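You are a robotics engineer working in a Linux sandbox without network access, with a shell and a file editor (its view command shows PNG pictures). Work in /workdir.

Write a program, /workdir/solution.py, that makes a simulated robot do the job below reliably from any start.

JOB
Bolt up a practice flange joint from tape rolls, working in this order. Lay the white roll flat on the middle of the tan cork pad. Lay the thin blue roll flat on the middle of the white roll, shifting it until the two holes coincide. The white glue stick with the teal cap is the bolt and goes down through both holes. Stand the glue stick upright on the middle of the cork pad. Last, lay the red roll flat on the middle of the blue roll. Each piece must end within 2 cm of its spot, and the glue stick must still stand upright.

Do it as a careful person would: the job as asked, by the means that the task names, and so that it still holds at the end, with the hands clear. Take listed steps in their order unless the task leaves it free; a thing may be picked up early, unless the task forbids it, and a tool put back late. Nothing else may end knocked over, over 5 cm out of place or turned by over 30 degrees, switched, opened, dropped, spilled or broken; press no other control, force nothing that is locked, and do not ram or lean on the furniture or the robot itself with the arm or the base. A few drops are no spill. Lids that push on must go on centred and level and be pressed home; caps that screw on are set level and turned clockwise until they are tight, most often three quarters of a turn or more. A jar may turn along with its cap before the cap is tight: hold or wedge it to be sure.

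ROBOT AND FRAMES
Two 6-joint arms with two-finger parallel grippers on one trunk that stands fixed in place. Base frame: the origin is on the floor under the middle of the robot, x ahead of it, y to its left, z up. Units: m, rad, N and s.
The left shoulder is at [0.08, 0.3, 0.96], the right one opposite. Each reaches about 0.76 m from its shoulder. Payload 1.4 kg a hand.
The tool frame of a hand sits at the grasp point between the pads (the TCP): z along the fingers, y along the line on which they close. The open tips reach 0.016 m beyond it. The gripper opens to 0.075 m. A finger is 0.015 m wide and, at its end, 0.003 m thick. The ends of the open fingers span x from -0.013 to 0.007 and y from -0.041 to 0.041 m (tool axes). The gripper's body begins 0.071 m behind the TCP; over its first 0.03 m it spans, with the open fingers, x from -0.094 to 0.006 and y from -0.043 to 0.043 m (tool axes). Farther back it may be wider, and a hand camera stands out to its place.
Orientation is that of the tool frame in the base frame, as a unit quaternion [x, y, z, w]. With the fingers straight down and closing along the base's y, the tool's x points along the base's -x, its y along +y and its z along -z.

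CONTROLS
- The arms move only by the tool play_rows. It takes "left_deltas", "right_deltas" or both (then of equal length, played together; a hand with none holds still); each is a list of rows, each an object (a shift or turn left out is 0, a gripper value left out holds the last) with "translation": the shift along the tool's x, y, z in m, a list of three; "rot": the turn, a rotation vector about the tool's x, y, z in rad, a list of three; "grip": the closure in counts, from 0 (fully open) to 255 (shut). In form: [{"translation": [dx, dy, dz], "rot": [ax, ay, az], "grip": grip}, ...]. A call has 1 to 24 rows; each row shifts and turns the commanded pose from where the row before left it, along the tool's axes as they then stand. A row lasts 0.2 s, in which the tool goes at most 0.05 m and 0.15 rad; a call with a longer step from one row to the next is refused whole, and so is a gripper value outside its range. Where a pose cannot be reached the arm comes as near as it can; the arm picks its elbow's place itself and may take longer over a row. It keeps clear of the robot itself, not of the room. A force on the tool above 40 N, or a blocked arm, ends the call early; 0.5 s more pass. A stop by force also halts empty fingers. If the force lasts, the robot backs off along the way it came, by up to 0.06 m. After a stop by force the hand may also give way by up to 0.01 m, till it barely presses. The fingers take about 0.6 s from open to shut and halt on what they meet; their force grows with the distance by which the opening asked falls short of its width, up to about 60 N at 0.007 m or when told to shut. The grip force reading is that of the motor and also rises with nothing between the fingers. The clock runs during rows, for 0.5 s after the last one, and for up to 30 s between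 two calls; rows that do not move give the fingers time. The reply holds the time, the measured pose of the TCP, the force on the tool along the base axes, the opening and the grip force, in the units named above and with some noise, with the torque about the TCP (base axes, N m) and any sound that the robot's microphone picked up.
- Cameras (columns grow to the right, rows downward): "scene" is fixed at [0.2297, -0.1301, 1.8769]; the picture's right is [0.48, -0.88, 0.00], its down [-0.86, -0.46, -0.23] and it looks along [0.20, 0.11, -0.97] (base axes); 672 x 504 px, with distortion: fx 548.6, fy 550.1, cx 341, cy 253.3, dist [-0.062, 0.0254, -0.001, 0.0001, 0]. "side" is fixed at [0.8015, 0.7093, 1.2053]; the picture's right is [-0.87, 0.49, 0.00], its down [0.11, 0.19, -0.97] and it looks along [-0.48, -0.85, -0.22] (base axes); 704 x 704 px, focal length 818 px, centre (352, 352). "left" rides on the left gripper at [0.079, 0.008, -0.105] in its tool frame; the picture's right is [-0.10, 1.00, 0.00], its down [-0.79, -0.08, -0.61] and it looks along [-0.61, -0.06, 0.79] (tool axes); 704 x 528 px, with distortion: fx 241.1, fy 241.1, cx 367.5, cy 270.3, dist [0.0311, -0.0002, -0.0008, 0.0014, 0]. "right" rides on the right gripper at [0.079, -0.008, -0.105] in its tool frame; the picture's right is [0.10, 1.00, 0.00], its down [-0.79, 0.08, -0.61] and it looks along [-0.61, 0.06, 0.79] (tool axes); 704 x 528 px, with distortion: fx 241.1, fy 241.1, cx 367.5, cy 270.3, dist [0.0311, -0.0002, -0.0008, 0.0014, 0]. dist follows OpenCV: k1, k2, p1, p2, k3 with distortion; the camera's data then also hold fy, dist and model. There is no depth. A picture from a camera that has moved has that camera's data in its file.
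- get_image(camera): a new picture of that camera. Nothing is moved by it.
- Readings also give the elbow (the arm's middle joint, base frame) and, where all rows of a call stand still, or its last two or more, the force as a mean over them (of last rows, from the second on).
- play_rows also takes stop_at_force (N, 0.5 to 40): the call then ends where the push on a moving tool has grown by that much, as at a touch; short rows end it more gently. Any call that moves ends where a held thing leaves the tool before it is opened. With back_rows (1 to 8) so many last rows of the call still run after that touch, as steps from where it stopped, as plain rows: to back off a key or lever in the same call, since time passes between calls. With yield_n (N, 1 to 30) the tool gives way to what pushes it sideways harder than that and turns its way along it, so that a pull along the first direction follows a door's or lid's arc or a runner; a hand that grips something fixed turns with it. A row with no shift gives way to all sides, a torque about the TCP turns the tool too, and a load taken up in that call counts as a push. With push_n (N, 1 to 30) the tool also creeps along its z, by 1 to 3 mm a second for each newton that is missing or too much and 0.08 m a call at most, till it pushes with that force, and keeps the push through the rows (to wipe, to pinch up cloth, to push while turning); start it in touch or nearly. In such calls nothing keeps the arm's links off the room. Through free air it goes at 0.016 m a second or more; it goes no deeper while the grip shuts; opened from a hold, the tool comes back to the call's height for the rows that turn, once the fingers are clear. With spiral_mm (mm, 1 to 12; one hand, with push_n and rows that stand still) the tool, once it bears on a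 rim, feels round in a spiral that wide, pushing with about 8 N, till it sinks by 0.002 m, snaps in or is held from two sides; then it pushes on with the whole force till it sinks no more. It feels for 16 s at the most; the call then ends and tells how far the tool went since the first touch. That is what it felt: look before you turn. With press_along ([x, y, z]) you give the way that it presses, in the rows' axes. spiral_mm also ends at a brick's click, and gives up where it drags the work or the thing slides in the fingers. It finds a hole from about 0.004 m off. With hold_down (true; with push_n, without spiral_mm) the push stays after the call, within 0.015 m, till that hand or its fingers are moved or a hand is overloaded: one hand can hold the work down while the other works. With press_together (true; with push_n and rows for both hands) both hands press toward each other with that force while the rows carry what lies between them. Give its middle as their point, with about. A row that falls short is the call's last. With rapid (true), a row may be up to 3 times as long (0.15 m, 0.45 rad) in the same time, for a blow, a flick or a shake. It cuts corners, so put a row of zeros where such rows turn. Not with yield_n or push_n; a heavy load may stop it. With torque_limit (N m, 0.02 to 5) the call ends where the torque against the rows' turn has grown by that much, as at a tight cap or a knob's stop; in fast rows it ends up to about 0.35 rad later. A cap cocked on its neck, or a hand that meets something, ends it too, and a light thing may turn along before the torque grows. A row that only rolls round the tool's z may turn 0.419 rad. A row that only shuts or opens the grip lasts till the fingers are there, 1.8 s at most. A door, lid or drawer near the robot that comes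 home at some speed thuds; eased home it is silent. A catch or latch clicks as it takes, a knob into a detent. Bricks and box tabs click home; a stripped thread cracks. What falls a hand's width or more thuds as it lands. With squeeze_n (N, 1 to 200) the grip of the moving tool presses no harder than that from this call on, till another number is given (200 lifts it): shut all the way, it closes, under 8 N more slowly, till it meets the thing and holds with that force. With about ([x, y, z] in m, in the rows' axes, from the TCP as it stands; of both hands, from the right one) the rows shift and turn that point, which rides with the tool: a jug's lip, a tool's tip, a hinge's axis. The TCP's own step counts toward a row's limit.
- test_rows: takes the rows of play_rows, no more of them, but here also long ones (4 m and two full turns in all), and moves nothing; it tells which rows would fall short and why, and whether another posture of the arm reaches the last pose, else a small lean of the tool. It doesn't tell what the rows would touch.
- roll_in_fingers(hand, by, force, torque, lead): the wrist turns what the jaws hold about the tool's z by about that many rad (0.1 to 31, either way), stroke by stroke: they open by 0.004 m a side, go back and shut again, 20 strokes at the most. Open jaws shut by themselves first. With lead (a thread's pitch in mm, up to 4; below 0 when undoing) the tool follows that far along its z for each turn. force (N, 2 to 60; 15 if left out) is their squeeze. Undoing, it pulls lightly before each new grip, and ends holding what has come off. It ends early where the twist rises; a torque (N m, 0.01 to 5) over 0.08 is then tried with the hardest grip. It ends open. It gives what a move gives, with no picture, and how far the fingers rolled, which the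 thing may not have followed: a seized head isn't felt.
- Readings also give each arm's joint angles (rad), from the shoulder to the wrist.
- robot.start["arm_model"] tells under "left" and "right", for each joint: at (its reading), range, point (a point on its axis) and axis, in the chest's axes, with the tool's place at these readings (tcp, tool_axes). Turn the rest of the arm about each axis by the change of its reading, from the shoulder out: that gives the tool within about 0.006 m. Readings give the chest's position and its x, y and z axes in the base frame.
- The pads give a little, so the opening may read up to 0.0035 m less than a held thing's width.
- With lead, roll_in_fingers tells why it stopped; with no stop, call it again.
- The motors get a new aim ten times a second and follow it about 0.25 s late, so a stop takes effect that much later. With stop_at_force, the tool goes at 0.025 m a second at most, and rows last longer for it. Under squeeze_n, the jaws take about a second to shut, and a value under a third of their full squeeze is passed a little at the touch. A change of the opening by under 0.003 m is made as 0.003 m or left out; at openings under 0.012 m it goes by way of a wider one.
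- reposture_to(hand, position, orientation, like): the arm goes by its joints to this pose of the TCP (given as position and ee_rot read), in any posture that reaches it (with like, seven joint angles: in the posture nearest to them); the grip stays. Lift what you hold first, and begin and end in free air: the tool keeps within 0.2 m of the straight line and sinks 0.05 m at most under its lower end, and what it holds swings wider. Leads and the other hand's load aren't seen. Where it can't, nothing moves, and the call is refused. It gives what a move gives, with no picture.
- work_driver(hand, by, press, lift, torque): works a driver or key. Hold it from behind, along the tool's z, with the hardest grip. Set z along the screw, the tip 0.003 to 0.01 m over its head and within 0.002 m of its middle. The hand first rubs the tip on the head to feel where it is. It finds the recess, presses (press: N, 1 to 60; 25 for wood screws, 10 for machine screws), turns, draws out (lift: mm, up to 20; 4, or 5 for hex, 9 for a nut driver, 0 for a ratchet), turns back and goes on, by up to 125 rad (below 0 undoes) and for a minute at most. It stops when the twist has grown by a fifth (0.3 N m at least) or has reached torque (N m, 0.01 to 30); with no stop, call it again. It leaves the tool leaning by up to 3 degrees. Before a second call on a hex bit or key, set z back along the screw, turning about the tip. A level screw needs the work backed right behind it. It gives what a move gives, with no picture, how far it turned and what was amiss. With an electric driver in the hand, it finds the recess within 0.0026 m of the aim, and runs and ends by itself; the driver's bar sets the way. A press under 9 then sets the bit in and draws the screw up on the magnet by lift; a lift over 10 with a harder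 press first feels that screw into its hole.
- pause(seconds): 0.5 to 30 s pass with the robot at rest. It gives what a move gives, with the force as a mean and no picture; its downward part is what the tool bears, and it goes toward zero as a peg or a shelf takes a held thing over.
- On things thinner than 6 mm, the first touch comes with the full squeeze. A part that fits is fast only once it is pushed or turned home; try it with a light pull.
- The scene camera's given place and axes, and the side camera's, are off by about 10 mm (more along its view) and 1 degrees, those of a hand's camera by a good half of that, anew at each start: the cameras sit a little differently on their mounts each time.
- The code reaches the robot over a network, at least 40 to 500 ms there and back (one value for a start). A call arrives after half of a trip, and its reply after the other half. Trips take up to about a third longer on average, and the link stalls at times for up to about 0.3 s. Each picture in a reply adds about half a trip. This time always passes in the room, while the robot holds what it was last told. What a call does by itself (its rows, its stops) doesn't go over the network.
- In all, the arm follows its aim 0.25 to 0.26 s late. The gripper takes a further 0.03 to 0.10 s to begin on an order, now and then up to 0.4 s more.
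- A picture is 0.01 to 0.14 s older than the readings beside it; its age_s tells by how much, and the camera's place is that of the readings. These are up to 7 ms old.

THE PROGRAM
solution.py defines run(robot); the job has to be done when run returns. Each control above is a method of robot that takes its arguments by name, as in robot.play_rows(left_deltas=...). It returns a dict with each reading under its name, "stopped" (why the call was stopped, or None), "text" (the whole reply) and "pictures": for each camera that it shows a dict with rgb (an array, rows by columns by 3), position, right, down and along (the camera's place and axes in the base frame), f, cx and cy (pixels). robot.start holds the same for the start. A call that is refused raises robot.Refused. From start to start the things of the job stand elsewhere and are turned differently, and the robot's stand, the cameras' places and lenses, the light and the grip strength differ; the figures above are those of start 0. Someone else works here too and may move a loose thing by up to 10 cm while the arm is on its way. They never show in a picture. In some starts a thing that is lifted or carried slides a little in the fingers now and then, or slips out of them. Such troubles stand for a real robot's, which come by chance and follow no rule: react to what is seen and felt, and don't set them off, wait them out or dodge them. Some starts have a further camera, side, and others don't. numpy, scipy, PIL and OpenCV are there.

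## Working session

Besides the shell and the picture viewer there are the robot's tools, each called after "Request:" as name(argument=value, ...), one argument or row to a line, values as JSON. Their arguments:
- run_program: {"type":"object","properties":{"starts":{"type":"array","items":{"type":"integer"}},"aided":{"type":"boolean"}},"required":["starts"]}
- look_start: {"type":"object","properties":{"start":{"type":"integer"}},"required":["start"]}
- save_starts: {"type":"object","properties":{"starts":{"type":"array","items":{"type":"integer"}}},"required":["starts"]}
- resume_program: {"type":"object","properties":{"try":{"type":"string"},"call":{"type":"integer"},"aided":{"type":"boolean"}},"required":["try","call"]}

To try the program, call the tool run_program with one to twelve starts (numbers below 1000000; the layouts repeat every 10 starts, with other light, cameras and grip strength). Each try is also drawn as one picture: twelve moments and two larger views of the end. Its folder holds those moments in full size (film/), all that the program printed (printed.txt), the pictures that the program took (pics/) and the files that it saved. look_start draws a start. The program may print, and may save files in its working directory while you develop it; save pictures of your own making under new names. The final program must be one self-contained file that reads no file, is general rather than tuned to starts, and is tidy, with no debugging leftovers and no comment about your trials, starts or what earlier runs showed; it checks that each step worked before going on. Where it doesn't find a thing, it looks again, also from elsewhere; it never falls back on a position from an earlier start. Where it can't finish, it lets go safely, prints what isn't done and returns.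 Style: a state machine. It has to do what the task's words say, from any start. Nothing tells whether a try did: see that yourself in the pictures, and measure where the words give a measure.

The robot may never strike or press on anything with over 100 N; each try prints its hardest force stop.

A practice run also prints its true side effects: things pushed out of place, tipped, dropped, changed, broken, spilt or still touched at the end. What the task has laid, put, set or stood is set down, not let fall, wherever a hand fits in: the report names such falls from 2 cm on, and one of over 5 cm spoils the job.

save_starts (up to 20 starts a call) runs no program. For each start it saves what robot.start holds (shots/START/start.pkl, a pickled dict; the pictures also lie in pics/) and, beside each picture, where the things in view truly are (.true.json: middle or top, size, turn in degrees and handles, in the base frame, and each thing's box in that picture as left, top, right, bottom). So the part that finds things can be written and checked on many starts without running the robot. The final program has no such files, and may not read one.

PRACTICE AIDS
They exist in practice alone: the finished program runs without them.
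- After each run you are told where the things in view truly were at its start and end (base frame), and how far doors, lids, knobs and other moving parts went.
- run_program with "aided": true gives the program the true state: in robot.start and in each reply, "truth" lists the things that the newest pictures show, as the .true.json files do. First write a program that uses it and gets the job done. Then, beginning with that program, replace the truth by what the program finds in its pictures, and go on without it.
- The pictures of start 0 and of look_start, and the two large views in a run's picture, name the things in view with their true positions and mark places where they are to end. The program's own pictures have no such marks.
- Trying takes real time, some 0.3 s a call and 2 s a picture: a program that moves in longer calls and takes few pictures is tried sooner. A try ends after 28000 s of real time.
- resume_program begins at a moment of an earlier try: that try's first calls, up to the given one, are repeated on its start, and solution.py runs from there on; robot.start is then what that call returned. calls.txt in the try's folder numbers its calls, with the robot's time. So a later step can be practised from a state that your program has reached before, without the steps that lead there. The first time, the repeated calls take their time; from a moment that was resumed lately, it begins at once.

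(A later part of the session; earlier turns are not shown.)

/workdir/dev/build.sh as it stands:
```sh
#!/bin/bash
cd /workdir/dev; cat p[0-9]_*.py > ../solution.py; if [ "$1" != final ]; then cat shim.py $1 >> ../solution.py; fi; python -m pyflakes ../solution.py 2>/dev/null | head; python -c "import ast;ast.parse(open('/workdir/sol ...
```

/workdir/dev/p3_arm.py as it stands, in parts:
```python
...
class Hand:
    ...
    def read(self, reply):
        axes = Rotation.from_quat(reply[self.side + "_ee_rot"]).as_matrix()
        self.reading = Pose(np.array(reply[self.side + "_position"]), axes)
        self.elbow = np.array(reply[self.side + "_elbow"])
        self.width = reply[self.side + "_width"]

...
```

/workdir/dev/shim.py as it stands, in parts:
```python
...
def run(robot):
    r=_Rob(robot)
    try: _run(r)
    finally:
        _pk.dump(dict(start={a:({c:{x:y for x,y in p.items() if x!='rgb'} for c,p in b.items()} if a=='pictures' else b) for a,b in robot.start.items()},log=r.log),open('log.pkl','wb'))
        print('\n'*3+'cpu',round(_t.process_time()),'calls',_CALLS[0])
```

View /workdir/runs/006_start0/film.png

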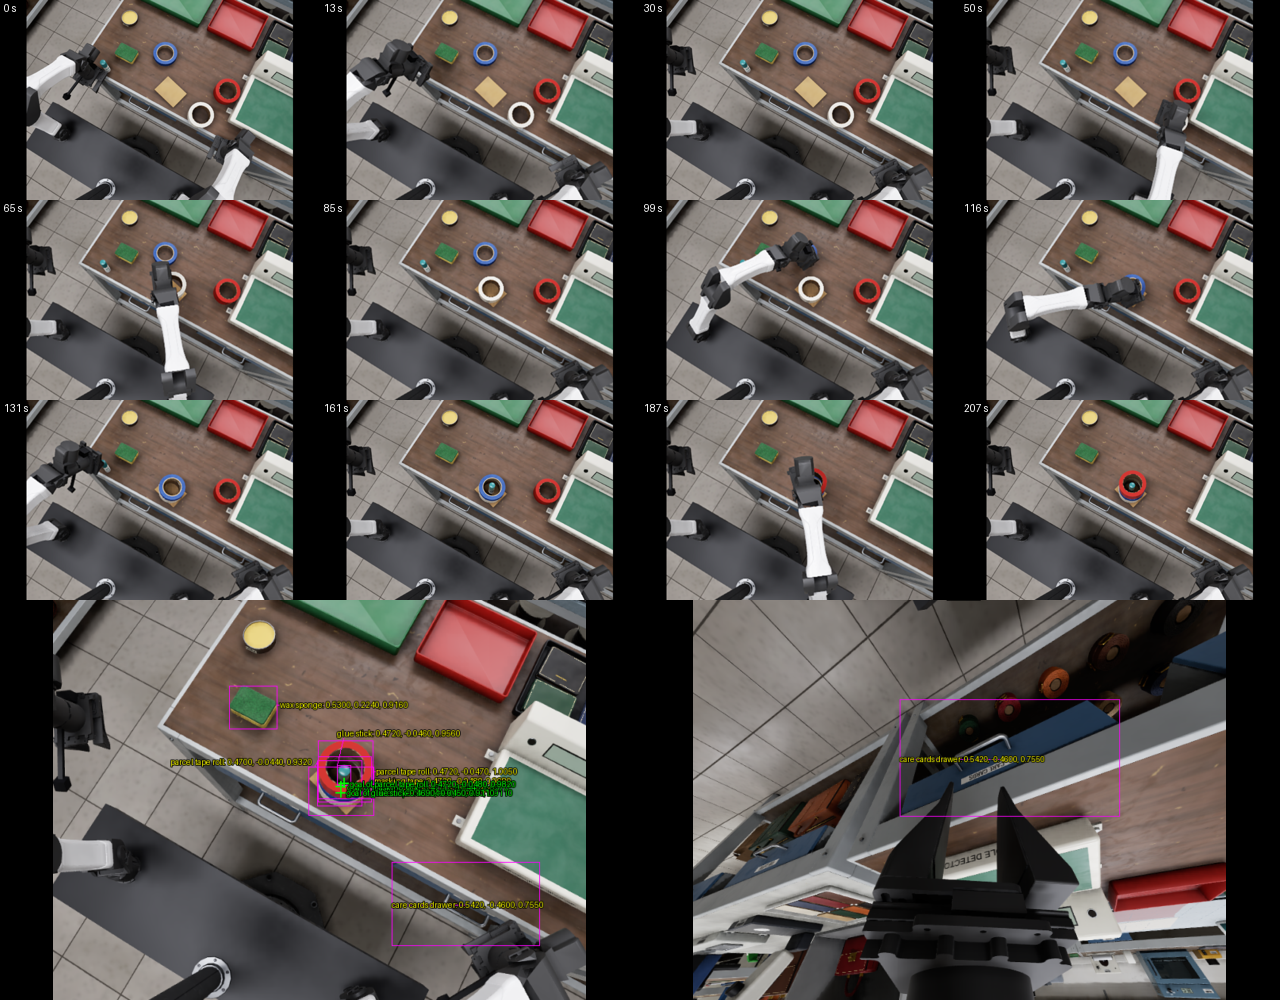

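```bash
cd /workdir; head -95 runs/006_start0/printed.txt | cut -c1-150; ls runs/006_start0 | head -5
```

```text
[0] get_ready
      move 1 calls err [-2 -1  0] [0. 0. 0.] w 0.0751 droop [ 2  6 -5 -1  0  2]
      move 1 calls err [3 3 0] [ 0.2  0.  -0.1] w 0.0751 droop [ 3 -7  8  0 -3  0]
      move 1 calls err [-2  1  0] [-0.   0.2 -0. ] w 0.0751 droop [-4  4 -4 -4  1 -4]
      move 1 calls err [ 1 -3  0] [-0.3 -0.5 -0.1] w 0.0751 droop [ 3  3 -4  8  0  1]
[4] survey
    ov1 map {'red': [604, -261, 924], 'stick': [442, 276, 948], 'blue': [639, 73, 912], 'white': [450, -203, 924], 'pad': [488, -36, 904]} miss {}
[5] align
    ov2 stick share 0.88 seen 0.88 d [-19 -12  -2] tilt [-0.2  1.2 -0. ]
    ov3 pad share 0.98 seen 0.98 d [2 1 1] tilt [-0.2 -0.5 -0. ]
    ov4 blue share 0.97 seen 0.95 d [0 0 0] tilt [ 0. -0.  0.]
    ov5 white share 0.96 seen 0.96 d [3 1 0] tilt [-0.  -0.2 -0. ]
    offsets [([17, 11, 1], [0.4, -0.6, -0.5]), ([0, 0, 0], [0.0, 0.0, 0.0])] cpu 2
[12] align
    ov6 white share 0.94 seen 0.94 d [-12  -2   7] tilt [ 2.2 -2.   0. ]
    ov7 pad share 1.00 seen 1.00 d [-2 -1  1] tilt [ 0.7 -0.4  0. ]
    ov8 red share 0.85 seen 0.85 d [ 1 -1 -2] tilt [-0.  -0.5 -0. ]
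    ov9 blue share 0.82 seen 0.77 d [1 0 0] tilt [-0. -0.  0.]
    offsets [([17, 11, 1], [0.4, -0.6, -0.5]), ([16, 9, -4], [-2.4, 1.9, -0.1])] cpu 1
[19] survey
    ov10 map {'red': [604, -261, 924], 'stick': [442, 276, 948], 'blue': [639, 73, 912], 'white': [450, -203, 924], 'pad': [488, -36, 904]} miss {}
[20] pick white right cost 0.00 tilt 35 off 0 roll -0 slack 190 goal [488 -36 932]
    ov11 white share 0.78 seen 0.72 d [  5 -60   1] tilt [0.1 0.3 0. ]
Trouble: the white roll is not where it was.
[23] recover
      move 1 calls err [0 1 1] [-0.1 -0.   0.1] w 0.0439 droop [ 1 -4  7 -5 -3  4]
[25] survey
    ov12 map {'red': [604, -261, 924], 'stick': [442, 276, 948], 'blue': [639, 73, 912], 'pad': [488, -36, 904], 'white': [458, -266, 924]} miss {}
[27] pick white right cost 0.00 tilt 35 off -0 roll 0 slack 189 goal [488 -36 932]
    ov13 white share 0.85 seen 0.83 d [-1  1  2] tilt [-0.5 -0.1 -0. ]
      move 1 calls err [-1  0 -1] [-0.2  0.3  0.3] w 0.0439 droop [  1 -11  11  -7  -1   3]
    ov14 white share 0.84 seen 0.82 d [0 0 0] tilt [-0.1 -0.  -0. ]
      move 1 calls err [-1  0 -1] [ 0.1 -0.3 -0.1] w 0.0439 droop [ 2 -4 -2  4 -1  1]
    ov15 white share 0.85 seen 0.74 d [0 0 0] tilt [0.1 0.1 0. ]
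      move 1 calls err [-4  0 -4] [ 0.   1.4 -0.1] w 0.0153 droop [  1 -10  -1 -15  -4  -3]
    ov16 white share 0.87 seen 0.67 d [0 3 0] tilt [ 0. -0. -0.]
Took the white roll with the right hand.
    offsets [([17, 7, -6], [-2.0, 2.0, -0.1])] cpu 1
[37] survey
    ov17 map {'red': [604, -261, 924], 'stick': [442, 276, 948], 'blue': [639, 73, 912], 'pad': [488, -36, 904]} miss {}
[38] place white right cost 0.00 tilt 35 off -2 roll -0 slack 104 goal [488 -36 932]
    ov18 white share 0.89 seen 0.69 d [0 0 0] tilt [ 0.1 -0.2 -0. ]
    ov19 pad share 1.00 seen 0.46 d [-7  6  0] tilt [1.7 0.4 0. ]
      move 3 calls err [1 0 1] [ 0.3 -0.3 -0.2] w 0.0153 droop [ 1 -8 -8 -9 -9 -2]
    ov20 white share 0.90 seen 0.69 d [0 0 0] tilt [-0.  0.  0.]
    ov21 pad share 1.00 seen 0.44 d [-1  0  1] tilt [0.7 0.3 0. ]
      move 4 calls err [-1 -1 -5] [-0.1  0.2  0.1] w 0.0153 droop [  1 -13 -10  -7 -10  -3]
    ov22 white share 0.89 seen 0.68 d [0 0 0] tilt [-0.1  0.1  0. ]
      move 1 calls err [-1 -1 -1] [-0.1  0.1  0. ] w 0.0153 droop [  1 -11 -14  -6 -10  -2]
      touch 1 calls at [1 1 1] hold [  9 -42  17] lean 0.7
      move 1 calls err [ 3  1 10] [ 0.5 -1.3 -0.2] w 0.0354 droop [ 1 -5  6 -9 -1 -1]
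Set the white roll down.
    offsets [([22, 5, -7], [-3.2, 1.5, -0.2])] cpu 1
[53] survey
    ov23 map {'red': [604, -261, 924], 'stick': [442, 276, 948], 'blue': [639, 73, 912], 'pad': [488, -36, 904], 'white': [490, -35, 932]} miss {'whit
[55] pick blue left cost 1.00 tilt 47 off -13 roll -0 slack 46 goal [490 -35 968]
    ov24 blue share 0.87 seen 0.87 d [-4  1  1] tilt [-0.3 -0.2  0. ]
      move 1 calls err [ 1  0 -4] [0.2 0.1 0. ] w 0.0439 droop [ 0  3 -8  5 -1  1]
    ov25 blue share 0.82 seen 0.82 d [-1 -2  1] tilt [ 0.  -0.2  0. ]
      move 2 calls err [ 0 -1  0] [-0.1 -0.1 -0. ] w 0.0439 droop [ 0  5 -4  6  1  3]
    ov26 blue share 0.83 seen 0.75 d [ 0 -1  0] tilt [-0.1 -0.1  0. ]
      move 2 calls err [ 0  0 -5] [0.1 0.6 0.1] w 0.0167 droop [ -1 -16  10 -28   0   5]
    ov27 blue share 0.74 seen 0.55 d [ 4 -3  0] tilt [-0.1 -0.2  0. ]
Took the blue roll with the left hand.
    offsets [([21, 12, -1], [0.6, -0.3, -0.7])] cpu 1
[68] survey
    ov28 map {'red': [604, -261, 924], 'stick': [442, 276, 948], 'pad': [488, -36, 904], 'white': [490, -35, 932]} miss {'white': 1.4}
[69] place blue left cost 0.27 tilt 47 off 0 roll 0 slack 89 goal [490 -35 968]
    ov29 blue share 0.81 seen 0.62 d [0 0 0] tilt [ 0.3  0.2 -0. ]
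    ov30 white share 0.82 seen 0.52 d [ 2 -1  2] tilt [-0.1  0.4  0. ]
      move 1 calls err [0 0 2] [-0.3 -0.4  0.2] w 0.0167 droop [ -2  -7  -9 -11   6   5]
    ov31 blue share 0.83 seen 0.63 d [0 0 0] tilt [-0.  0. -0.]
    ov32 white share 0.94 seen 0.44 d [1 1 1] tilt [-0.2 -0.1 -0. ]
      move 1 calls err [ 0 -1  0] [ 0.1 -0.1  0. ] w 0.0167 droop [  0  -8  -7 -11   2   5]
      touch 2 calls at [ 2 -2 -1] hold [ 6 46 12] lean 0.9
      move 1 calls err [ 3 -2  7] [-1.1 -1.2 -0.3] w 0.0364 droop [-2 -2 -4  9  6  0]
Set the blue roll down.
    offsets [([19, 12, -3], [0.8, -0.5, -0.6])] cpu 1
[78] survey
    ov33 map {'red': [604, -261, 924], 'stick': [442, 276, 948], 'pad': [488, -36, 904], 'white': [490, -35, 932], 'blue': [491, -39, 968]} miss {'whi
[80] pick stick left cost 1.12 tilt 50 off 1 roll -0 slack 169 goal [488 -36 956]
    ov34 stick share 0.84 seen 0.84 d [-1  1 -2] tilt [ 0.3 -0.1  0. ]
      move 1 calls err [ 1 -1  0] [-0.1 -0.  -0.5] w 0.0456 droop [-2  1 -6  5  1  3]
    ov35 stick share 0.85 seen 0.85 d [ 0 -1 -1] tilt [0.1 0.1 0. ]
      move 1 calls err [-1 -1 -1] [-0.1  0.4 -0.2] w 0.0456 droop [-1 -3 -4 -1  4  4]
    ov36 stick share 0.72 seen 0.72 d [ 1 -1 -1] tilt [-0.1  0.7 -0. ]
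      move 1 calls err [-1  0  0] [ 0.2  0.1 -0. ] w 0.0238 droop [ 1 -2 -2 -6  1  3]
    ov37 stick share 0.73 seen 0.60 d [1 0 0] tilt [ 0.4  1.4 -0. ]
Took the glue stick with the left hand.
    offsets [([19, 12, -1], [0.5, -0.6, -0.6])] cpu 1
[90] survey
    ov38 map {'red': [604, -261, 924], 'pad': [488, -36, 904], 'white': [490, -35, 932], 'blue': [491, -39, 968]} miss {'white': 1.4, 'blue': 4.4}
[91] place stick left cost 1.03 tilt 51 off 0 roll -0 slack 95 goal [488 -36 956]
    ov39 stick share 0.93 seen 0.75 d [0 1 0] tilt [-0.1 -0.8 -0. ]
    ov40 blue share 0.81 seen 0.63 d [1 1 2] tilt [-0.7 -0.   0. ]
calls.txt
film
film.png
log.pkl
ov001_scene.jpg
```

```bash
cd /workdir/dev; python - <<'E'
s=open('shim.py').read()
s=s.replace("_N=[0]\n","""_N=[0]
import builtins as _b
def print(*a):
    t=' '.join(map(str,a)); open('dbg.txt','a').write(t+'\\n')
    if t[:1] not in ' [' and not t.startswith(('Took','Set the')): _b.print(t)
""").replace("print('\\n'*3+'cpu'","print(' cpu'")
open('shim.py','w').write(s)
E
./build.sh
```

```text
(no output)
```

Request:
run_program(
  starts=[1,2,3,4,5,6,7,8,9],
)

```text
start 1: the program ran to its end; ended at 387 s after 205 calls; force stops 0; side effects: tape on the floor; picture: runs/007_start1/film.png
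truly, at the start (base frame, m): parcel tape roll middle [0.551, -0.145, 0.924], turned 171.0 degrees; cork pad middle [0.59, 0.01, 0.904], turned -165.0 degrees; masking tape middle [0.639, 0.17, 0.912], turned -163.0 degrees; glue stick middle [0.52, 0.155, 0.948], turned 139.0 degrees; parcel tape roll middle [0.754, -0.226, 0.924], turned 150.0 degrees; wax sponge middle [0.599, 0.3, 0.916]; care cards drawer middle [0.642, -0.46, 0.755], slid to 0.0 (shut 0.0, open 0.32); swing tags drawer middle [0.642, 0.08, 0.755], slid to 0.0 (shut 0.0, open 0.32); open wax tin middle [0.8, 0.31, 0.908], turned -180.0 degrees
truly, at the end (base frame, m): parcel tape roll middle [0.251, -0.368, 0.024], turned 152.0 degrees; cork pad middle [0.59, 0.01, 0.904], turned -165.0 degrees; masking tape middle [0.639, 0.17, 0.912], turned -163.0 degrees; glue stick middle [0.52, 0.155, 0.948], turned 139.0 degrees; parcel tape roll middle [0.754, -0.226, 0.924], turned 150.0 degrees; wax sponge middle [0.599, 0.3, 0.916]
truly, parts that move: care cards drawer slides from 0 (shut) to 320 (open) mm: 0 at the start, 0 to 0 on the way, 0 at the end; swing tags drawer slides from 0 (shut) to 320 (open) mm: 0 at the start, 0 to 0 on the way, 0 at the end
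Trouble: the white roll is not where it was.
Trouble: the white roll is not where it was.
Trouble: the white roll is not where it was.
Trouble: the white roll is not where it was.
Trouble: the white roll is not where it was.
Trouble: the white roll is not where it was.
Trouble: the white roll is not where it was.
Trouble: the white roll is not where it was.
Trouble: the white roll is not where it was.
Trouble: the white roll is not where it was.
Trouble: the white roll is not where it was.
Trouble: the white roll is not where it was.
Trouble: the white roll is not where it was.
Trouble: the white roll is not where it was.
Trouble: the white roll is not where it was.
Trouble: the white roll is not where it was.
Not in place: white roll, blue roll, glue stick, red roll.

start 2: the program ran to its end; ended at 417 s after 223 calls; force stops 0; side effects: none; picture: runs/007_start2/film.png
truly, at the start (base frame, m): parcel tape roll middle [0.548, -0.228, 0.924], turned -84.0 degrees; cork pad middle [0.57, -0.055, 0.904], turned 21.0 degrees; masking tape middle [0.546, 0.103, 0.912], turned -25.0 degrees; glue stick middle [0.515, 0.234, 0.948], turned 90.0 degrees; parcel tape roll middle [0.779, -0.178, 0.924], turned 170.0 degrees; wax sponge middle [0.63, 0.246, 0.916]; care cards drawer middle [0.642, -0.56, 0.755], slid to 0.0 (shut 0.0, open 0.32); swing tags drawer middle [0.642, -0.02, 0.755], slid to 0.0 (shut 0.0, open 0.32); open wax tin middle [0.8, 0.21, 0.908], turned -180.0 degrees
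truly, at the end (base frame, m): parcel tape roll middle [0.575, -0.056, 0.932], turned -57.0 degrees; cork pad middle [0.57, -0.055, 0.904], turned 21.0 degrees; masking tape middle [0.577, -0.056, 0.968], turned -47.0 degrees; glue stick middle [0.619, 0.037, 0.948], turned 75.0 degrees; parcel tape roll middle [0.779, -0.178, 0.924], turned 170.0 degrees; wax sponge middle [0.63, 0.246, 0.916]
truly, parts that move: care cards drawer slides from 0 (shut) to 320 (open) mm: 0 at the start, 0 to 0 on the way, 0 at the end; swing tags drawer slides from 0 (shut) to 320 (open) mm: 0 at the start, 0 to 0 on the way, 0 at the end
Trouble: the blue roll is not where it was.
Looking again for the blue roll.
Trouble: the blue roll is not where it was.
Looking again for the blue roll.
Trouble: the blue roll is not where it was.
Looking again for the blue roll.
Trouble: the blue roll is not where it was.
Looking again for the blue roll.
Trouble: the blue roll is not where it was.
Looking again for the blue roll.
Trouble: the blue roll is not where it was.
Looking again for the blue roll.
Trouble: the blue roll is not where it was.
Looking again for the blue roll.
Trouble: the blue roll is not where it was.
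Looking again for the blue roll.
Trouble: the blue roll is not where it was.
Looking again for the blue roll.
Trouble: the blue roll is not where it was.
Looking again for the blue roll.
Trouble: the blue roll is not where it was.
Looking again for the blue roll.
Trouble: the blue roll is not where it was.
Looking again for the blue roll.
Trouble: the blue roll is not where it was.
Looking again for the blue roll.
Trouble: the blue roll is not where it was.
Looking again for the blue roll.
Trouble: the blue roll is not where it was.
Looking again for the blue roll.
Trouble: the blue roll is not where it was.
Not in place: blue roll, glue stick, red roll.

start 3: the program ran to its end; ended at 477 s after 236 calls; force stops 0; side effects: none; picture: runs/007_start3/film.png
truly, at the start (base frame, m): parcel tape roll middle [0.547, -0.286, 0.924], turned -84.0 degrees; cork pad middle [0.644, -0.109, 0.904], turned -84.0 degrees; masking tape middle [0.653, 0.066, 0.912], turned 155.0 degrees; glue stick middle [0.54, 0.02, 0.948], turned 16.0 degrees; parcel tape roll middle [0.815, -0.302, 0.924], turned -142.0 degrees; wax sponge middle [0.63, 0.211, 0.916]; swing tags drawer middle [0.642, 0.03, 0.755], slid to 0.0 (shut 0.0, open 0.32); open wax tin middle [0.8, 0.26, 0.908], turned -180.0 degrees; care cards drawer middle [0.642, -0.51, 0.755], slid to 0.0 (shut 0.0, open 0.32)
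truly, at the end (base frame, m): parcel tape roll middle [0.647, -0.109, 0.932], turned -53.0 degrees; cork pad middle [0.644, -0.109, 0.904], turned -84.0 degrees; masking tape middle [0.648, -0.106, 0.968], turned 145.0 degrees; glue stick middle [0.569, -0.036, 0.948], turned 2.0 degrees; parcel tape roll middle [0.815, -0.302, 0.924], turned -142.0 degrees; wax sponge middle [0.63, 0.211, 0.916]
truly, parts that move: swing tags drawer slides from 0 (shut) to 320 (open) mm: 0 at the start, 0 to 0 on the way, 0 at the end; care cards drawer slides from 0 (shut) to 320 (open) mm: 0 at the start, 0 to 0 on the way, 0 at the end
Trouble: the white roll is not where it was.
Drew the blue roll nearer.
Trouble: the blue roll is not where it was.
Looking again for the blue roll.
Trouble: the blue roll is not where it was.
Looking again for the blue roll.
Trouble: the blue roll is not where it was.
Looking again for the blue roll.
Trouble: the blue roll is not where it was.
Looking again for the blue roll.
Trouble: the blue roll is not where it was.
Looking again for the blue roll.
Trouble: the blue roll is not where it was.
Looking again for the blue roll.
Trouble: the blue roll is not where it was.
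Looking again for the blue roll.
Trouble: the blue roll is not where it was.
Looking again for the blue roll.
Trouble: the blue roll is not where it was.
Looking again for the blue roll.
Trouble: the blue roll is not where it was.
Looking again for the blue roll.
Trouble: the blue roll is not where it was.
Looking again for the blue roll.
Trouble: the blue roll is not where it was.
Looking again for the blue roll.
Trouble: the blue roll is not where it was.
Looking again for the blue roll.
Trouble: the blue roll is not where it was.
Looking again for the blue roll.
Trouble: the blue roll is not where it was.
Not in place: blue roll, glue stick, red roll.

start 4: the program ran to its end; ended at 406 s after 228 calls; force stops 0; side effects: tape on the floor; tape was dropped, not set down; picture: runs/007_start4/film.png
truly, at the start (base frame, m): parcel tape roll middle [0.586, -0.178, 0.924], turned 121.0 degrees; cork pad middle [0.601, 0.007, 0.904], turned 89.0 degrees; masking tape middle [0.663, 0.162, 0.912], turned -108.0 degrees; glue stick middle [0.561, 0.235, 0.948], turned -24.0 degrees; parcel tape roll middle [0.756, -0.242, 0.924], turned -137.0 degrees; wax sponge middle [0.68, 0.296, 0.916]; care cards drawer middle [0.692, -0.51, 0.755], slid to 0.0 (shut 0.0, open 0.32); swing tags drawer middle [0.692, 0.03, 0.755], slid to 0.0 (shut 0.0, open 0.32)
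truly, at the end (base frame, m): parcel tape roll middle [0.476, -0.226, 0.024], turned 170.0 degrees; cork pad middle [0.601, 0.007, 0.904], turned 89.0 degrees; masking tape middle [0.663, 0.162, 0.912], turned -108.0 degrees; glue stick middle [0.561, 0.235, 0.948], turned -24.0 degrees; parcel tape roll middle [0.756, -0.242, 0.924], turned -137.0 degrees
truly, parts that move: care cards drawer slides from 0 (shut) to 320 (open) mm: 0 at the start, 0 to 0 on the way, 0 at the end; swing tags drawer slides from 0 (shut) to 320 (open) mm: 0 at the start, 0 to 0 on the way, 0 at the end
Trouble: the white roll is not where it was.
Trouble: the white roll is not where it was.
Trouble: the white roll is not where it was.
Trouble: the white roll is not where it was.
Trouble: the white roll is not where it was.
Trouble: the white roll is not where it was.
Trouble: the white roll is not where it was.
Trouble: the white roll is not where it was.
Trouble: the white roll is not where it was.
Trouble: the white roll is not where it was.
Trouble: the white roll is not where it was.
Trouble: the white roll is not where it was.
Trouble: the white roll is not where it was.
Trouble: the white roll is not where it was.
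Trouble: the white roll is not where it was.
Trouble: the white roll is not where it was.
Not in place: white roll, blue roll, glue stick, red roll.

start 5: the program ran to its end; ended at 266 s after 155 calls; force stops 0; side effects: glue stick tipped; glue stick on the floor; picture: runs/007_start5/film.png
truly, at the start (base frame, m): parcel tape roll middle [0.55, -0.145, 0.924], turned -58.0 degrees; cork pad middle [0.527, 0.033, 0.904], turned 80.0 degrees; masking tape middle [0.592, 0.209, 0.912], turned 39.0 degrees; glue stick middle [0.557, 0.323, 0.948], turned 50.0 degrees; parcel tape roll middle [0.766, -0.136, 0.924], turned 151.0 degrees; wax sponge middle [0.661, 0.35, 0.916]; care cards drawer middle [0.642, -0.41, 0.755], slid to 0.0 (shut 0.0, open 0.32); swing tags drawer middle [0.642, 0.13, 0.755], slid to 0.0 (shut 0.0, open 0.32); open wax tin middle [0.8, 0.36, 0.908], turned -180.0 degrees
truly, at the end (base frame, m): parcel tape roll middle [0.527, 0.036, 0.932], turned -50.0 degrees; cork pad middle [0.527, 0.033, 0.904], turned 80.0 degrees; masking tape middle [0.533, 0.034, 0.968], turned 9.0 degrees; glue stick middle [0.354, 0.151, 0.013], turned 105.0 degrees; parcel tape roll middle [0.766, -0.136, 0.924], turned 151.0 degrees; wax sponge middle [0.661, 0.35, 0.916]; care cards drawer middle [0.642, -0.41, 0.755], slid to 0.0 (shut 0.0, open 0.32)
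truly, parts that move: care cards drawer slides from 0 (shut) to 320 (open) mm: 0 at the start, 0 to 0 on the way, 0 at the end; swing tags drawer slides from 0 (shut) to 320 (open) mm: 0 at the start, 0 to 0 on the way, 0 at the end
Trouble: the blue roll is not where it was.
Trouble: the white roll is not where it was.
Looking again for the white roll.
Trouble: the white roll is not where it was.
Looking again for the white roll.
Trouble: the left arm stopped: stopped in row 15 (left hand): the held thing left the tool; the commanded pose is now the measured one.
The glue stick has slipped out of the fingers.
Looking again for the glue stick.
Looking again for the glue stick.
Looking again for the glue stick.
Looking again for the glue stick.
Looking again for the glue stick.
Looking again for the glue stick.
Not in place: glue stick, red roll.

start 6: the program ran to its end; ended at 246 s after 137 calls; force stops 0; side effects: none; picture: runs/007_start6/film.png
truly, at the start (base frame, m): parcel tape roll middle [0.539, -0.287, 0.924], turned -3.0 degrees; cork pad middle [0.448, -0.092, 0.904], turned -112.0 degrees; masking tape middle [0.63, 0.0, 0.912], turned -143.0 degrees; glue stick middle [0.472, 0.225, 0.948], turned -177.0 degrees; parcel tape roll middle [0.692, -0.316, 0.924], turned -79.0 degrees; wax sponge middle [0.602, 0.2, 0.916]; care cards drawer middle [0.542, -0.56, 0.755], slid to 0.0 (shut 0.0, open 0.32); swing tags drawer middle [0.542, -0.02, 0.755], slid to 0.0 (shut 0.0, open 0.32); open wax tin middle [0.7, 0.21, 0.908], turned -180.0 degrees
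truly, at the end (base frame, m): parcel tape roll middle [0.448, -0.092, 0.932], turned 29.0 degrees; cork pad middle [0.448, -0.092, 0.904], turned -112.0 degrees; masking tape middle [0.452, -0.096, 0.968], turned -164.0 degrees; glue stick middle [0.45, -0.095, 0.956], turned 148.0 degrees; parcel tape roll middle [0.454, -0.093, 1.005], turned -64.0 degrees; care cards drawer middle [0.542, -0.56, 0.755], slid to 0.0 (shut 0.0, open 0.32); wax sponge middle [0.602, 0.2, 0.916]
truly, parts that move: care cards drawer slides from 0 (shut) to 320 (open) mm: 0 at the start, 0 to 0 on the way, 0 at the end; swing tags drawer slides from 0 (shut) to 320 (open) mm: 0 at the start, 0 to 0 on the way, 0 at the end; sensitivity dial turns from 0 (shut) to 70 (open) degrees: -0 at the start, -0 to -0 on the way, -0 at the end
Trouble: the white roll is not where it was.
The joint is done.

start 7: the program ran to its end; ended at 415 s after 214 calls; force stops 0; side effects: none; picture: runs/007_start7/film.png
truly, at the start (base frame, m): parcel tape roll middle [0.533, -0.199, 0.924], turned -6.0 degrees; cork pad middle [0.562, -0.018, 0.904], turned 175.0 degrees; masking tape middle [0.693, 0.178, 0.912], turned 84.0 degrees; glue stick middle [0.525, 0.192, 0.948], turned -176.0 degrees; parcel tape roll middle [0.802, -0.106, 0.924], turned -127.0 degrees; wax sponge middle [0.658, 0.3, 0.916]; care cards drawer middle [0.642, -0.46, 0.755], slid to 0.0 (shut 0.0, open 0.32); swing tags drawer middle [0.642, 0.08, 0.755], slid to 0.0 (shut 0.0, open 0.32); open wax tin middle [0.8, 0.31, 0.908], turned -180.0 degrees
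truly, at the end (base frame, m): parcel tape roll middle [0.562, -0.016, 0.932], turned 14.0 degrees; cork pad middle [0.562, -0.018, 0.904], turned 175.0 degrees; masking tape middle [0.565, -0.016, 0.968], turned 85.0 degrees; glue stick middle [0.567, -0.022, 0.956], turned -179.0 degrees; parcel tape roll middle [0.802, -0.106, 0.924], turned -127.0 degrees; wax sponge middle [0.658, 0.3, 0.916]; care cards drawer middle [0.642, -0.46, 0.755], slid to 0.0 (shut 0.0, open 0.32)
truly, parts that move: care cards drawer slides from 0 (shut) to 320 (open) mm: 0 at the start, 0 to 0 on the way, 0 at the end; swing tags drawer slides from 0 (shut) to 320 (open) mm: 0 at the start, 0 to 0 on the way, 0 at the end
Trouble: the glue stick is not where it was.
Trouble: the glue stick is not where it was.
Trouble: the glue stick is not where it was.
Trouble: the glue stick is not where it was.
Trouble: the glue stick is not where it was.
Trouble: the glue stick is not where it was.
Trouble: the glue stick is not where it was.
Trouble: the glue stick is not where it was.
Trouble: the glue stick is not where it was.
Trouble: the glue stick is not where it was.
Trouble: the glue stick is not where it was.
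Trouble: the glue stick is not where it was.
Trouble: the glue stick is not where it was.
Trouble: the glue stick is not where it was.
Trouble: the glue stick is not where it was.
Trouble: the glue stick is not where it was.
Not in place: glue stick, red roll.

start 8: the program ran to its end; ended at 452 s after 249 calls; force stops 0; side effects: none; picture: runs/007_start8/film.png
truly, at the start (base frame, m): parcel tape roll middle [0.545, -0.218, 0.924], turned -57.0 degrees; cork pad middle [0.539, -0.062, 0.904], turned -95.0 degrees; masking tape middle [0.552, 0.094, 0.912], turned 59.0 degrees; glue stick middle [0.661, 0.173, 0.948], turned -53.0 degrees; parcel tape roll middle [0.701, -0.162, 0.924], turned 86.0 degrees; wax sponge middle [0.63, 0.26, 0.916]; care cards drawer middle [0.642, -0.41, 0.755], slid to 0.0 (shut 0.0, open 0.32); swing tags drawer middle [0.642, 0.13, 0.755], slid to 0.0 (shut 0.0, open 0.32); open wax tin middle [0.8, 0.36, 0.908], turned -180.0 degrees
truly, at the end (base frame, m): parcel tape roll middle [0.542, -0.06, 0.932], turned -38.0 degrees; cork pad middle [0.539, -0.062, 0.904], turned -95.0 degrees; masking tape middle [0.543, -0.06, 0.968], turned 66.0 degrees; glue stick middle [0.542, -0.063, 0.956], turned -78.0 degrees; parcel tape roll middle [0.676, -0.183, 0.924], turned 70.0 degrees; wax sponge middle [0.63, 0.26, 0.916]
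truly, parts that move: care cards drawer slides from 0 (shut) to 320 (open) mm: 0 at the start, 0 to 0 on the way, 0 at the end; swing tags drawer slides from 0 (shut) to 320 (open) mm: 0 at the start, 0 to 0 on the way, 0 at the end
Trouble: the blue roll is not where it was.
Looking again for the blue roll.
Trouble: the blue roll is not where it was.
Looking again for the blue roll.
Trouble: the blue roll is not where it was.
Looking again for the blue roll.
Trouble: the blue roll is not where it was.
Looking again for the blue roll.
Trouble: the blue roll is not where it was.
Looking again for the blue roll.
Trouble: the blue roll is not where it was.
Looking again for the blue roll.
Trouble: the blue roll is not where it was.
Looking again for the blue roll.
Trouble: the blue roll is not where it was.
Looking again for the blue roll.
Trouble: the blue roll is not where it was.
Looking again for the blue roll.
Trouble: the blue roll is not where it was.
Looking again for the blue roll.
Trouble: the blue roll is not where it was.
Looking again for the blue roll.
Trouble: the blue roll is not where it was.
Looking again for the blue roll.
Trouble: the blue roll is not where it was.
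Looking again for the blue roll.
Trouble: the blue roll is not where it was.
Looking again for the blue roll.
Trouble: the blue roll is not where it was.
Looking again for the blue roll.
Trouble: the blue roll is not where it was.
Not in place: blue roll, red roll.

start 9: the program ran to its end; ended at 193 s after 109 calls; force stops 0; side effects: none; picture: runs/007_start9/film.png
truly, at the start (base frame, m): parcel tape roll middle [0.58, -0.184, 0.924], turned 180.0 degrees; cork pad middle [0.621, -0.025, 0.904], turned 174.0 degrees; masking tape middle [0.634, 0.104, 0.912], turned -91.0 degrees; glue stick middle [0.58, 0.218, 0.948], turned -74.0 degrees; parcel tape roll middle [0.813, -0.176, 0.924], turned -53.0 degrees; wax sponge middle [0.641, 0.3, 0.916]; care cards drawer middle [0.692, -0.46, 0.755], slid to 0.0 (shut 0.0, open 0.32); swing tags drawer middle [0.692, 0.08, 0.755], slid to 0.0 (shut 0.0, open 0.32)
truly, at the end (base frame, m): parcel tape roll middle [0.625, -0.024, 0.932], turned 172.0 degrees; cork pad middle [0.621, -0.025, 0.904], turned 174.0 degrees; masking tape middle [0.634, 0.104, 0.912], turned -91.0 degrees; glue stick middle [0.58, 0.218, 0.948], turned -74.0 degrees; parcel tape roll middle [0.813, -0.176, 0.924], turned -53.0 degrees; wax sponge middle [0.641, 0.3, 0.916]
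truly, parts that move: care cards drawer slides from 0 (shut) to 320 (open) mm: 0 at the start, 0 to 0 on the way, 0 at the end; swing tags drawer slides from 0 (shut) to 320 (open) mm: 0 at the start, 0 to 0 on the way, 0 at the end
Trouble: the right hand is held up.
Trouble: the cork pad is not where it was.
Looking again for the cork pad.
Trouble: no way to bring the blue roll to its place.
Trouble: no way to bring the blue roll to its place.
Trouble: no way to bring the blue roll to its place.
Trouble: no way to bring the blue roll to its place.
Trouble: no way to bring the blue roll to its place.
Trouble: no way to bring the blue roll to its place.
Trouble: no way to bring the blue roll to its place.
Trouble: no way to bring the blue roll to its place.
Trouble: no way to bring the blue roll to its place.
Trouble: no way to bring the blue roll to its place.
Trouble: no way to bring the blue roll to its place.
Trouble: no way to bring the blue roll to its place.
Trouble: no way to bring the blue roll to its place.
Trouble: no way to bring the blue roll to its place.
Not in place: blue roll, glue stick, red roll.
```

```bash
cd /workdir; ls; ls runs; wc -l dev/*.py; cat dev/build.sh; cat dev/p0_head.py
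```

```text
dev
m.png
m2.png
m_0_0.png
m_0_1.png
m_1_0.png
m_1_1.png
m_side.png
pics
runs
shots
solution.py
start0
002_start1
003_start3
003_start7
004_start10
004_start12
004_start14
004_start15
004_start16
004_start18
004_start19
004_start21
005_start9
006_start0
007_start1
007_start2
007_start3
007_start4
007_start5
007_start6
007_start7
007_start8
007_start9
   22 dev/arm.py
   45 dev/base.py
   23 dev/col.py
   26 dev/e1.py
   22 dev/e2.py
   18 dev/e3.py
   18 dev/e4.py
   76 dev/fing.py
   34 dev/kin.py
   12 dev/lib.py
   13 dev/mont.py
  126 dev/p0_head.py
  271 dev/p1_vision.py
  208 dev/p2_map.py
  225 dev/p3_arm.py
  202 dev/p4_plan.py
  347 dev/p5_job.py
   71 dev/shim.py
   18 dev/t1.py
   36 dev/t_hand.py
   15 dev/t_map.py
   27 dev/t_plan.py
   15 dev/t_scene.py
   14 dev/t_stick.py
   31 dev/t_zoom.py
 1915 total
#!/bin/bash
cd /workdir/dev; cat p[0-9]_*.py > ../solution.py; if [ "$1" != final ]; then cat shim.py $1 >> ../solution.py; fi; python -m pyflakes ../solution.py 2>/dev/null | head; python -c "import ast;ast.parse(open('/workdir/solution.py').read())"
"""Bolts up a practice flange joint: white roll, blue roll, glue stick and red roll on a cork pad.

The overhead camera keeps a map of the bench. Each hand's camera measures a part relative to the
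fingers just before they take it or set it down. A state machine looks, takes the first step of
the job that is not done, does it and looks again.
"""
from collections import Counter
from dataclasses import dataclass

import cv2
import numpy as np
from scipy.spatial.transform import Rotation

UP = np.array([0.0, 0.0, 1.0])
BENCH_Z = 0.90
BORE = 0.0384
RADIUS = {"white": 0.055, "blue": 0.056, "red": 0.055, "stick": 0.0121, "pad": 0.068}
HEIGHT = {"white": 0.048, "blue": 0.025, "red": 0.048, "stick": 0.097, "pad": 0.008}
PAD_HALF = np.array([0.060, 0.045])
CAP_LENGTH = 0.0386
BAND = (0.0156, 0.019)  # the teal ring on the stick, from its foot
ROLLS = ("white", "blue", "red")

STEPS = ("white", "blue", "stick", "red")
SUPPORT = {"white": "pad", "blue": "white", "stick": "pad", "red": "blue"}
LANDMARK = {"white": "pad", "blue": "white", "stick": "blue", "red": "blue"}
ENTRY = {"white": 0.055, "blue": 0.018, "stick": 0.087, "red": 0.037}  # the straight way down
LABEL = {"white": "white roll", "blue": "blue roll", "red": "red roll", "stick": "glue stick",
         "pad": "cork pad"}


class Trouble(Exception):
    """A step did not go as planned."""


# ---------------------------------------------------------------------------------- geometry

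def unit(v):
    return v / (np.linalg.norm(v, axis=-1, keepdims=True) + 1e-12)


def turn(vector):
    vector = np.asarray(vector, float)
    return Rotation.from_rotvec(vector.reshape(-1, 3)).as_matrix().reshape(vector.shape + (3,))


def rotvec(matrix):
    return Rotation.from_matrix(matrix.reshape(-1, 3, 3)).as_rotvec().reshape(matrix.shape[:-1])


def about(axis, angle):
    """Turns by one or many angles about the x (0), y (1) or z (2) axis."""
    return turn(np.multiply.outer(angle, np.eye(3)[axis]))


def rotate(matrix, vector):
    return np.einsum("...ij,...j->...i", matrix, vector)


def swing(a, b):
    """The shortest turn that takes direction a to direction b."""
    normal = np.cross(a, b)
    return turn(unit(normal) * np.arctan2(np.linalg.norm(normal), a @ b))


def heading(angle):
    return np.stack([np.cos(angle), np.sin(angle), np.zeros_like(angle)], axis=-1)


def pointing(bearing, tilt):
    """Tool axes with the fingers tilted from straight down toward a bearing, closing level."""
    return about(2, bearing) @ about(1, np.pi - tilt)


def apart(a, b):
    """Level distance between points."""
    return np.linalg.norm(a[..., :2] - b[..., :2], axis=-1)


def ramp(x, low, high):
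    return np.clip((x - low) / (high - low), 0.0, 1.0)


@dataclass
class Pose:
    """One pose or an array of poses."""
    p: np.ndarray
    R: np.ndarray

    def __matmul__(self, other):
        return Pose(self.p + rotate(self.R, other.p), self.R @ other.R)

    def __getitem__(self, index):
        return Pose(self.p[index], self.R[index])

    def inverse(self):
        return Pose(-self.R.T @ self.p, self.R.T)

    def apply(self, points):
        offset = self.p if self.p.ndim == 1 else self.p[..., None, :]
        return points @ np.swapaxes(self.R, -1, -2) + offset

    def shifted(self, by):
        return Pose(self.p + by, self.R)

    def toward(self, other, shares):
        shares = np.asarray(shares)[..., None]
        return Pose(self.p + shares * (other.p - self.p),
                    self.R @ turn(shares * rotvec(self.R.T @ other.R)))

    def distance(self, other):
        """How far and by what angle another pose lies from this one."""
        return np.linalg.norm(other.p - self.p), np.linalg.norm(rotvec(self.R.T @ other.R))

    @property
    def axis(self):
        return self.R[..., 2]

    @property
    def lean(self):
        return np.arccos(np.clip(self.R[..., 2, 2], -1.0, 1.0))


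ORIGIN = Pose(np.zeros(3), np.eye(3))
```

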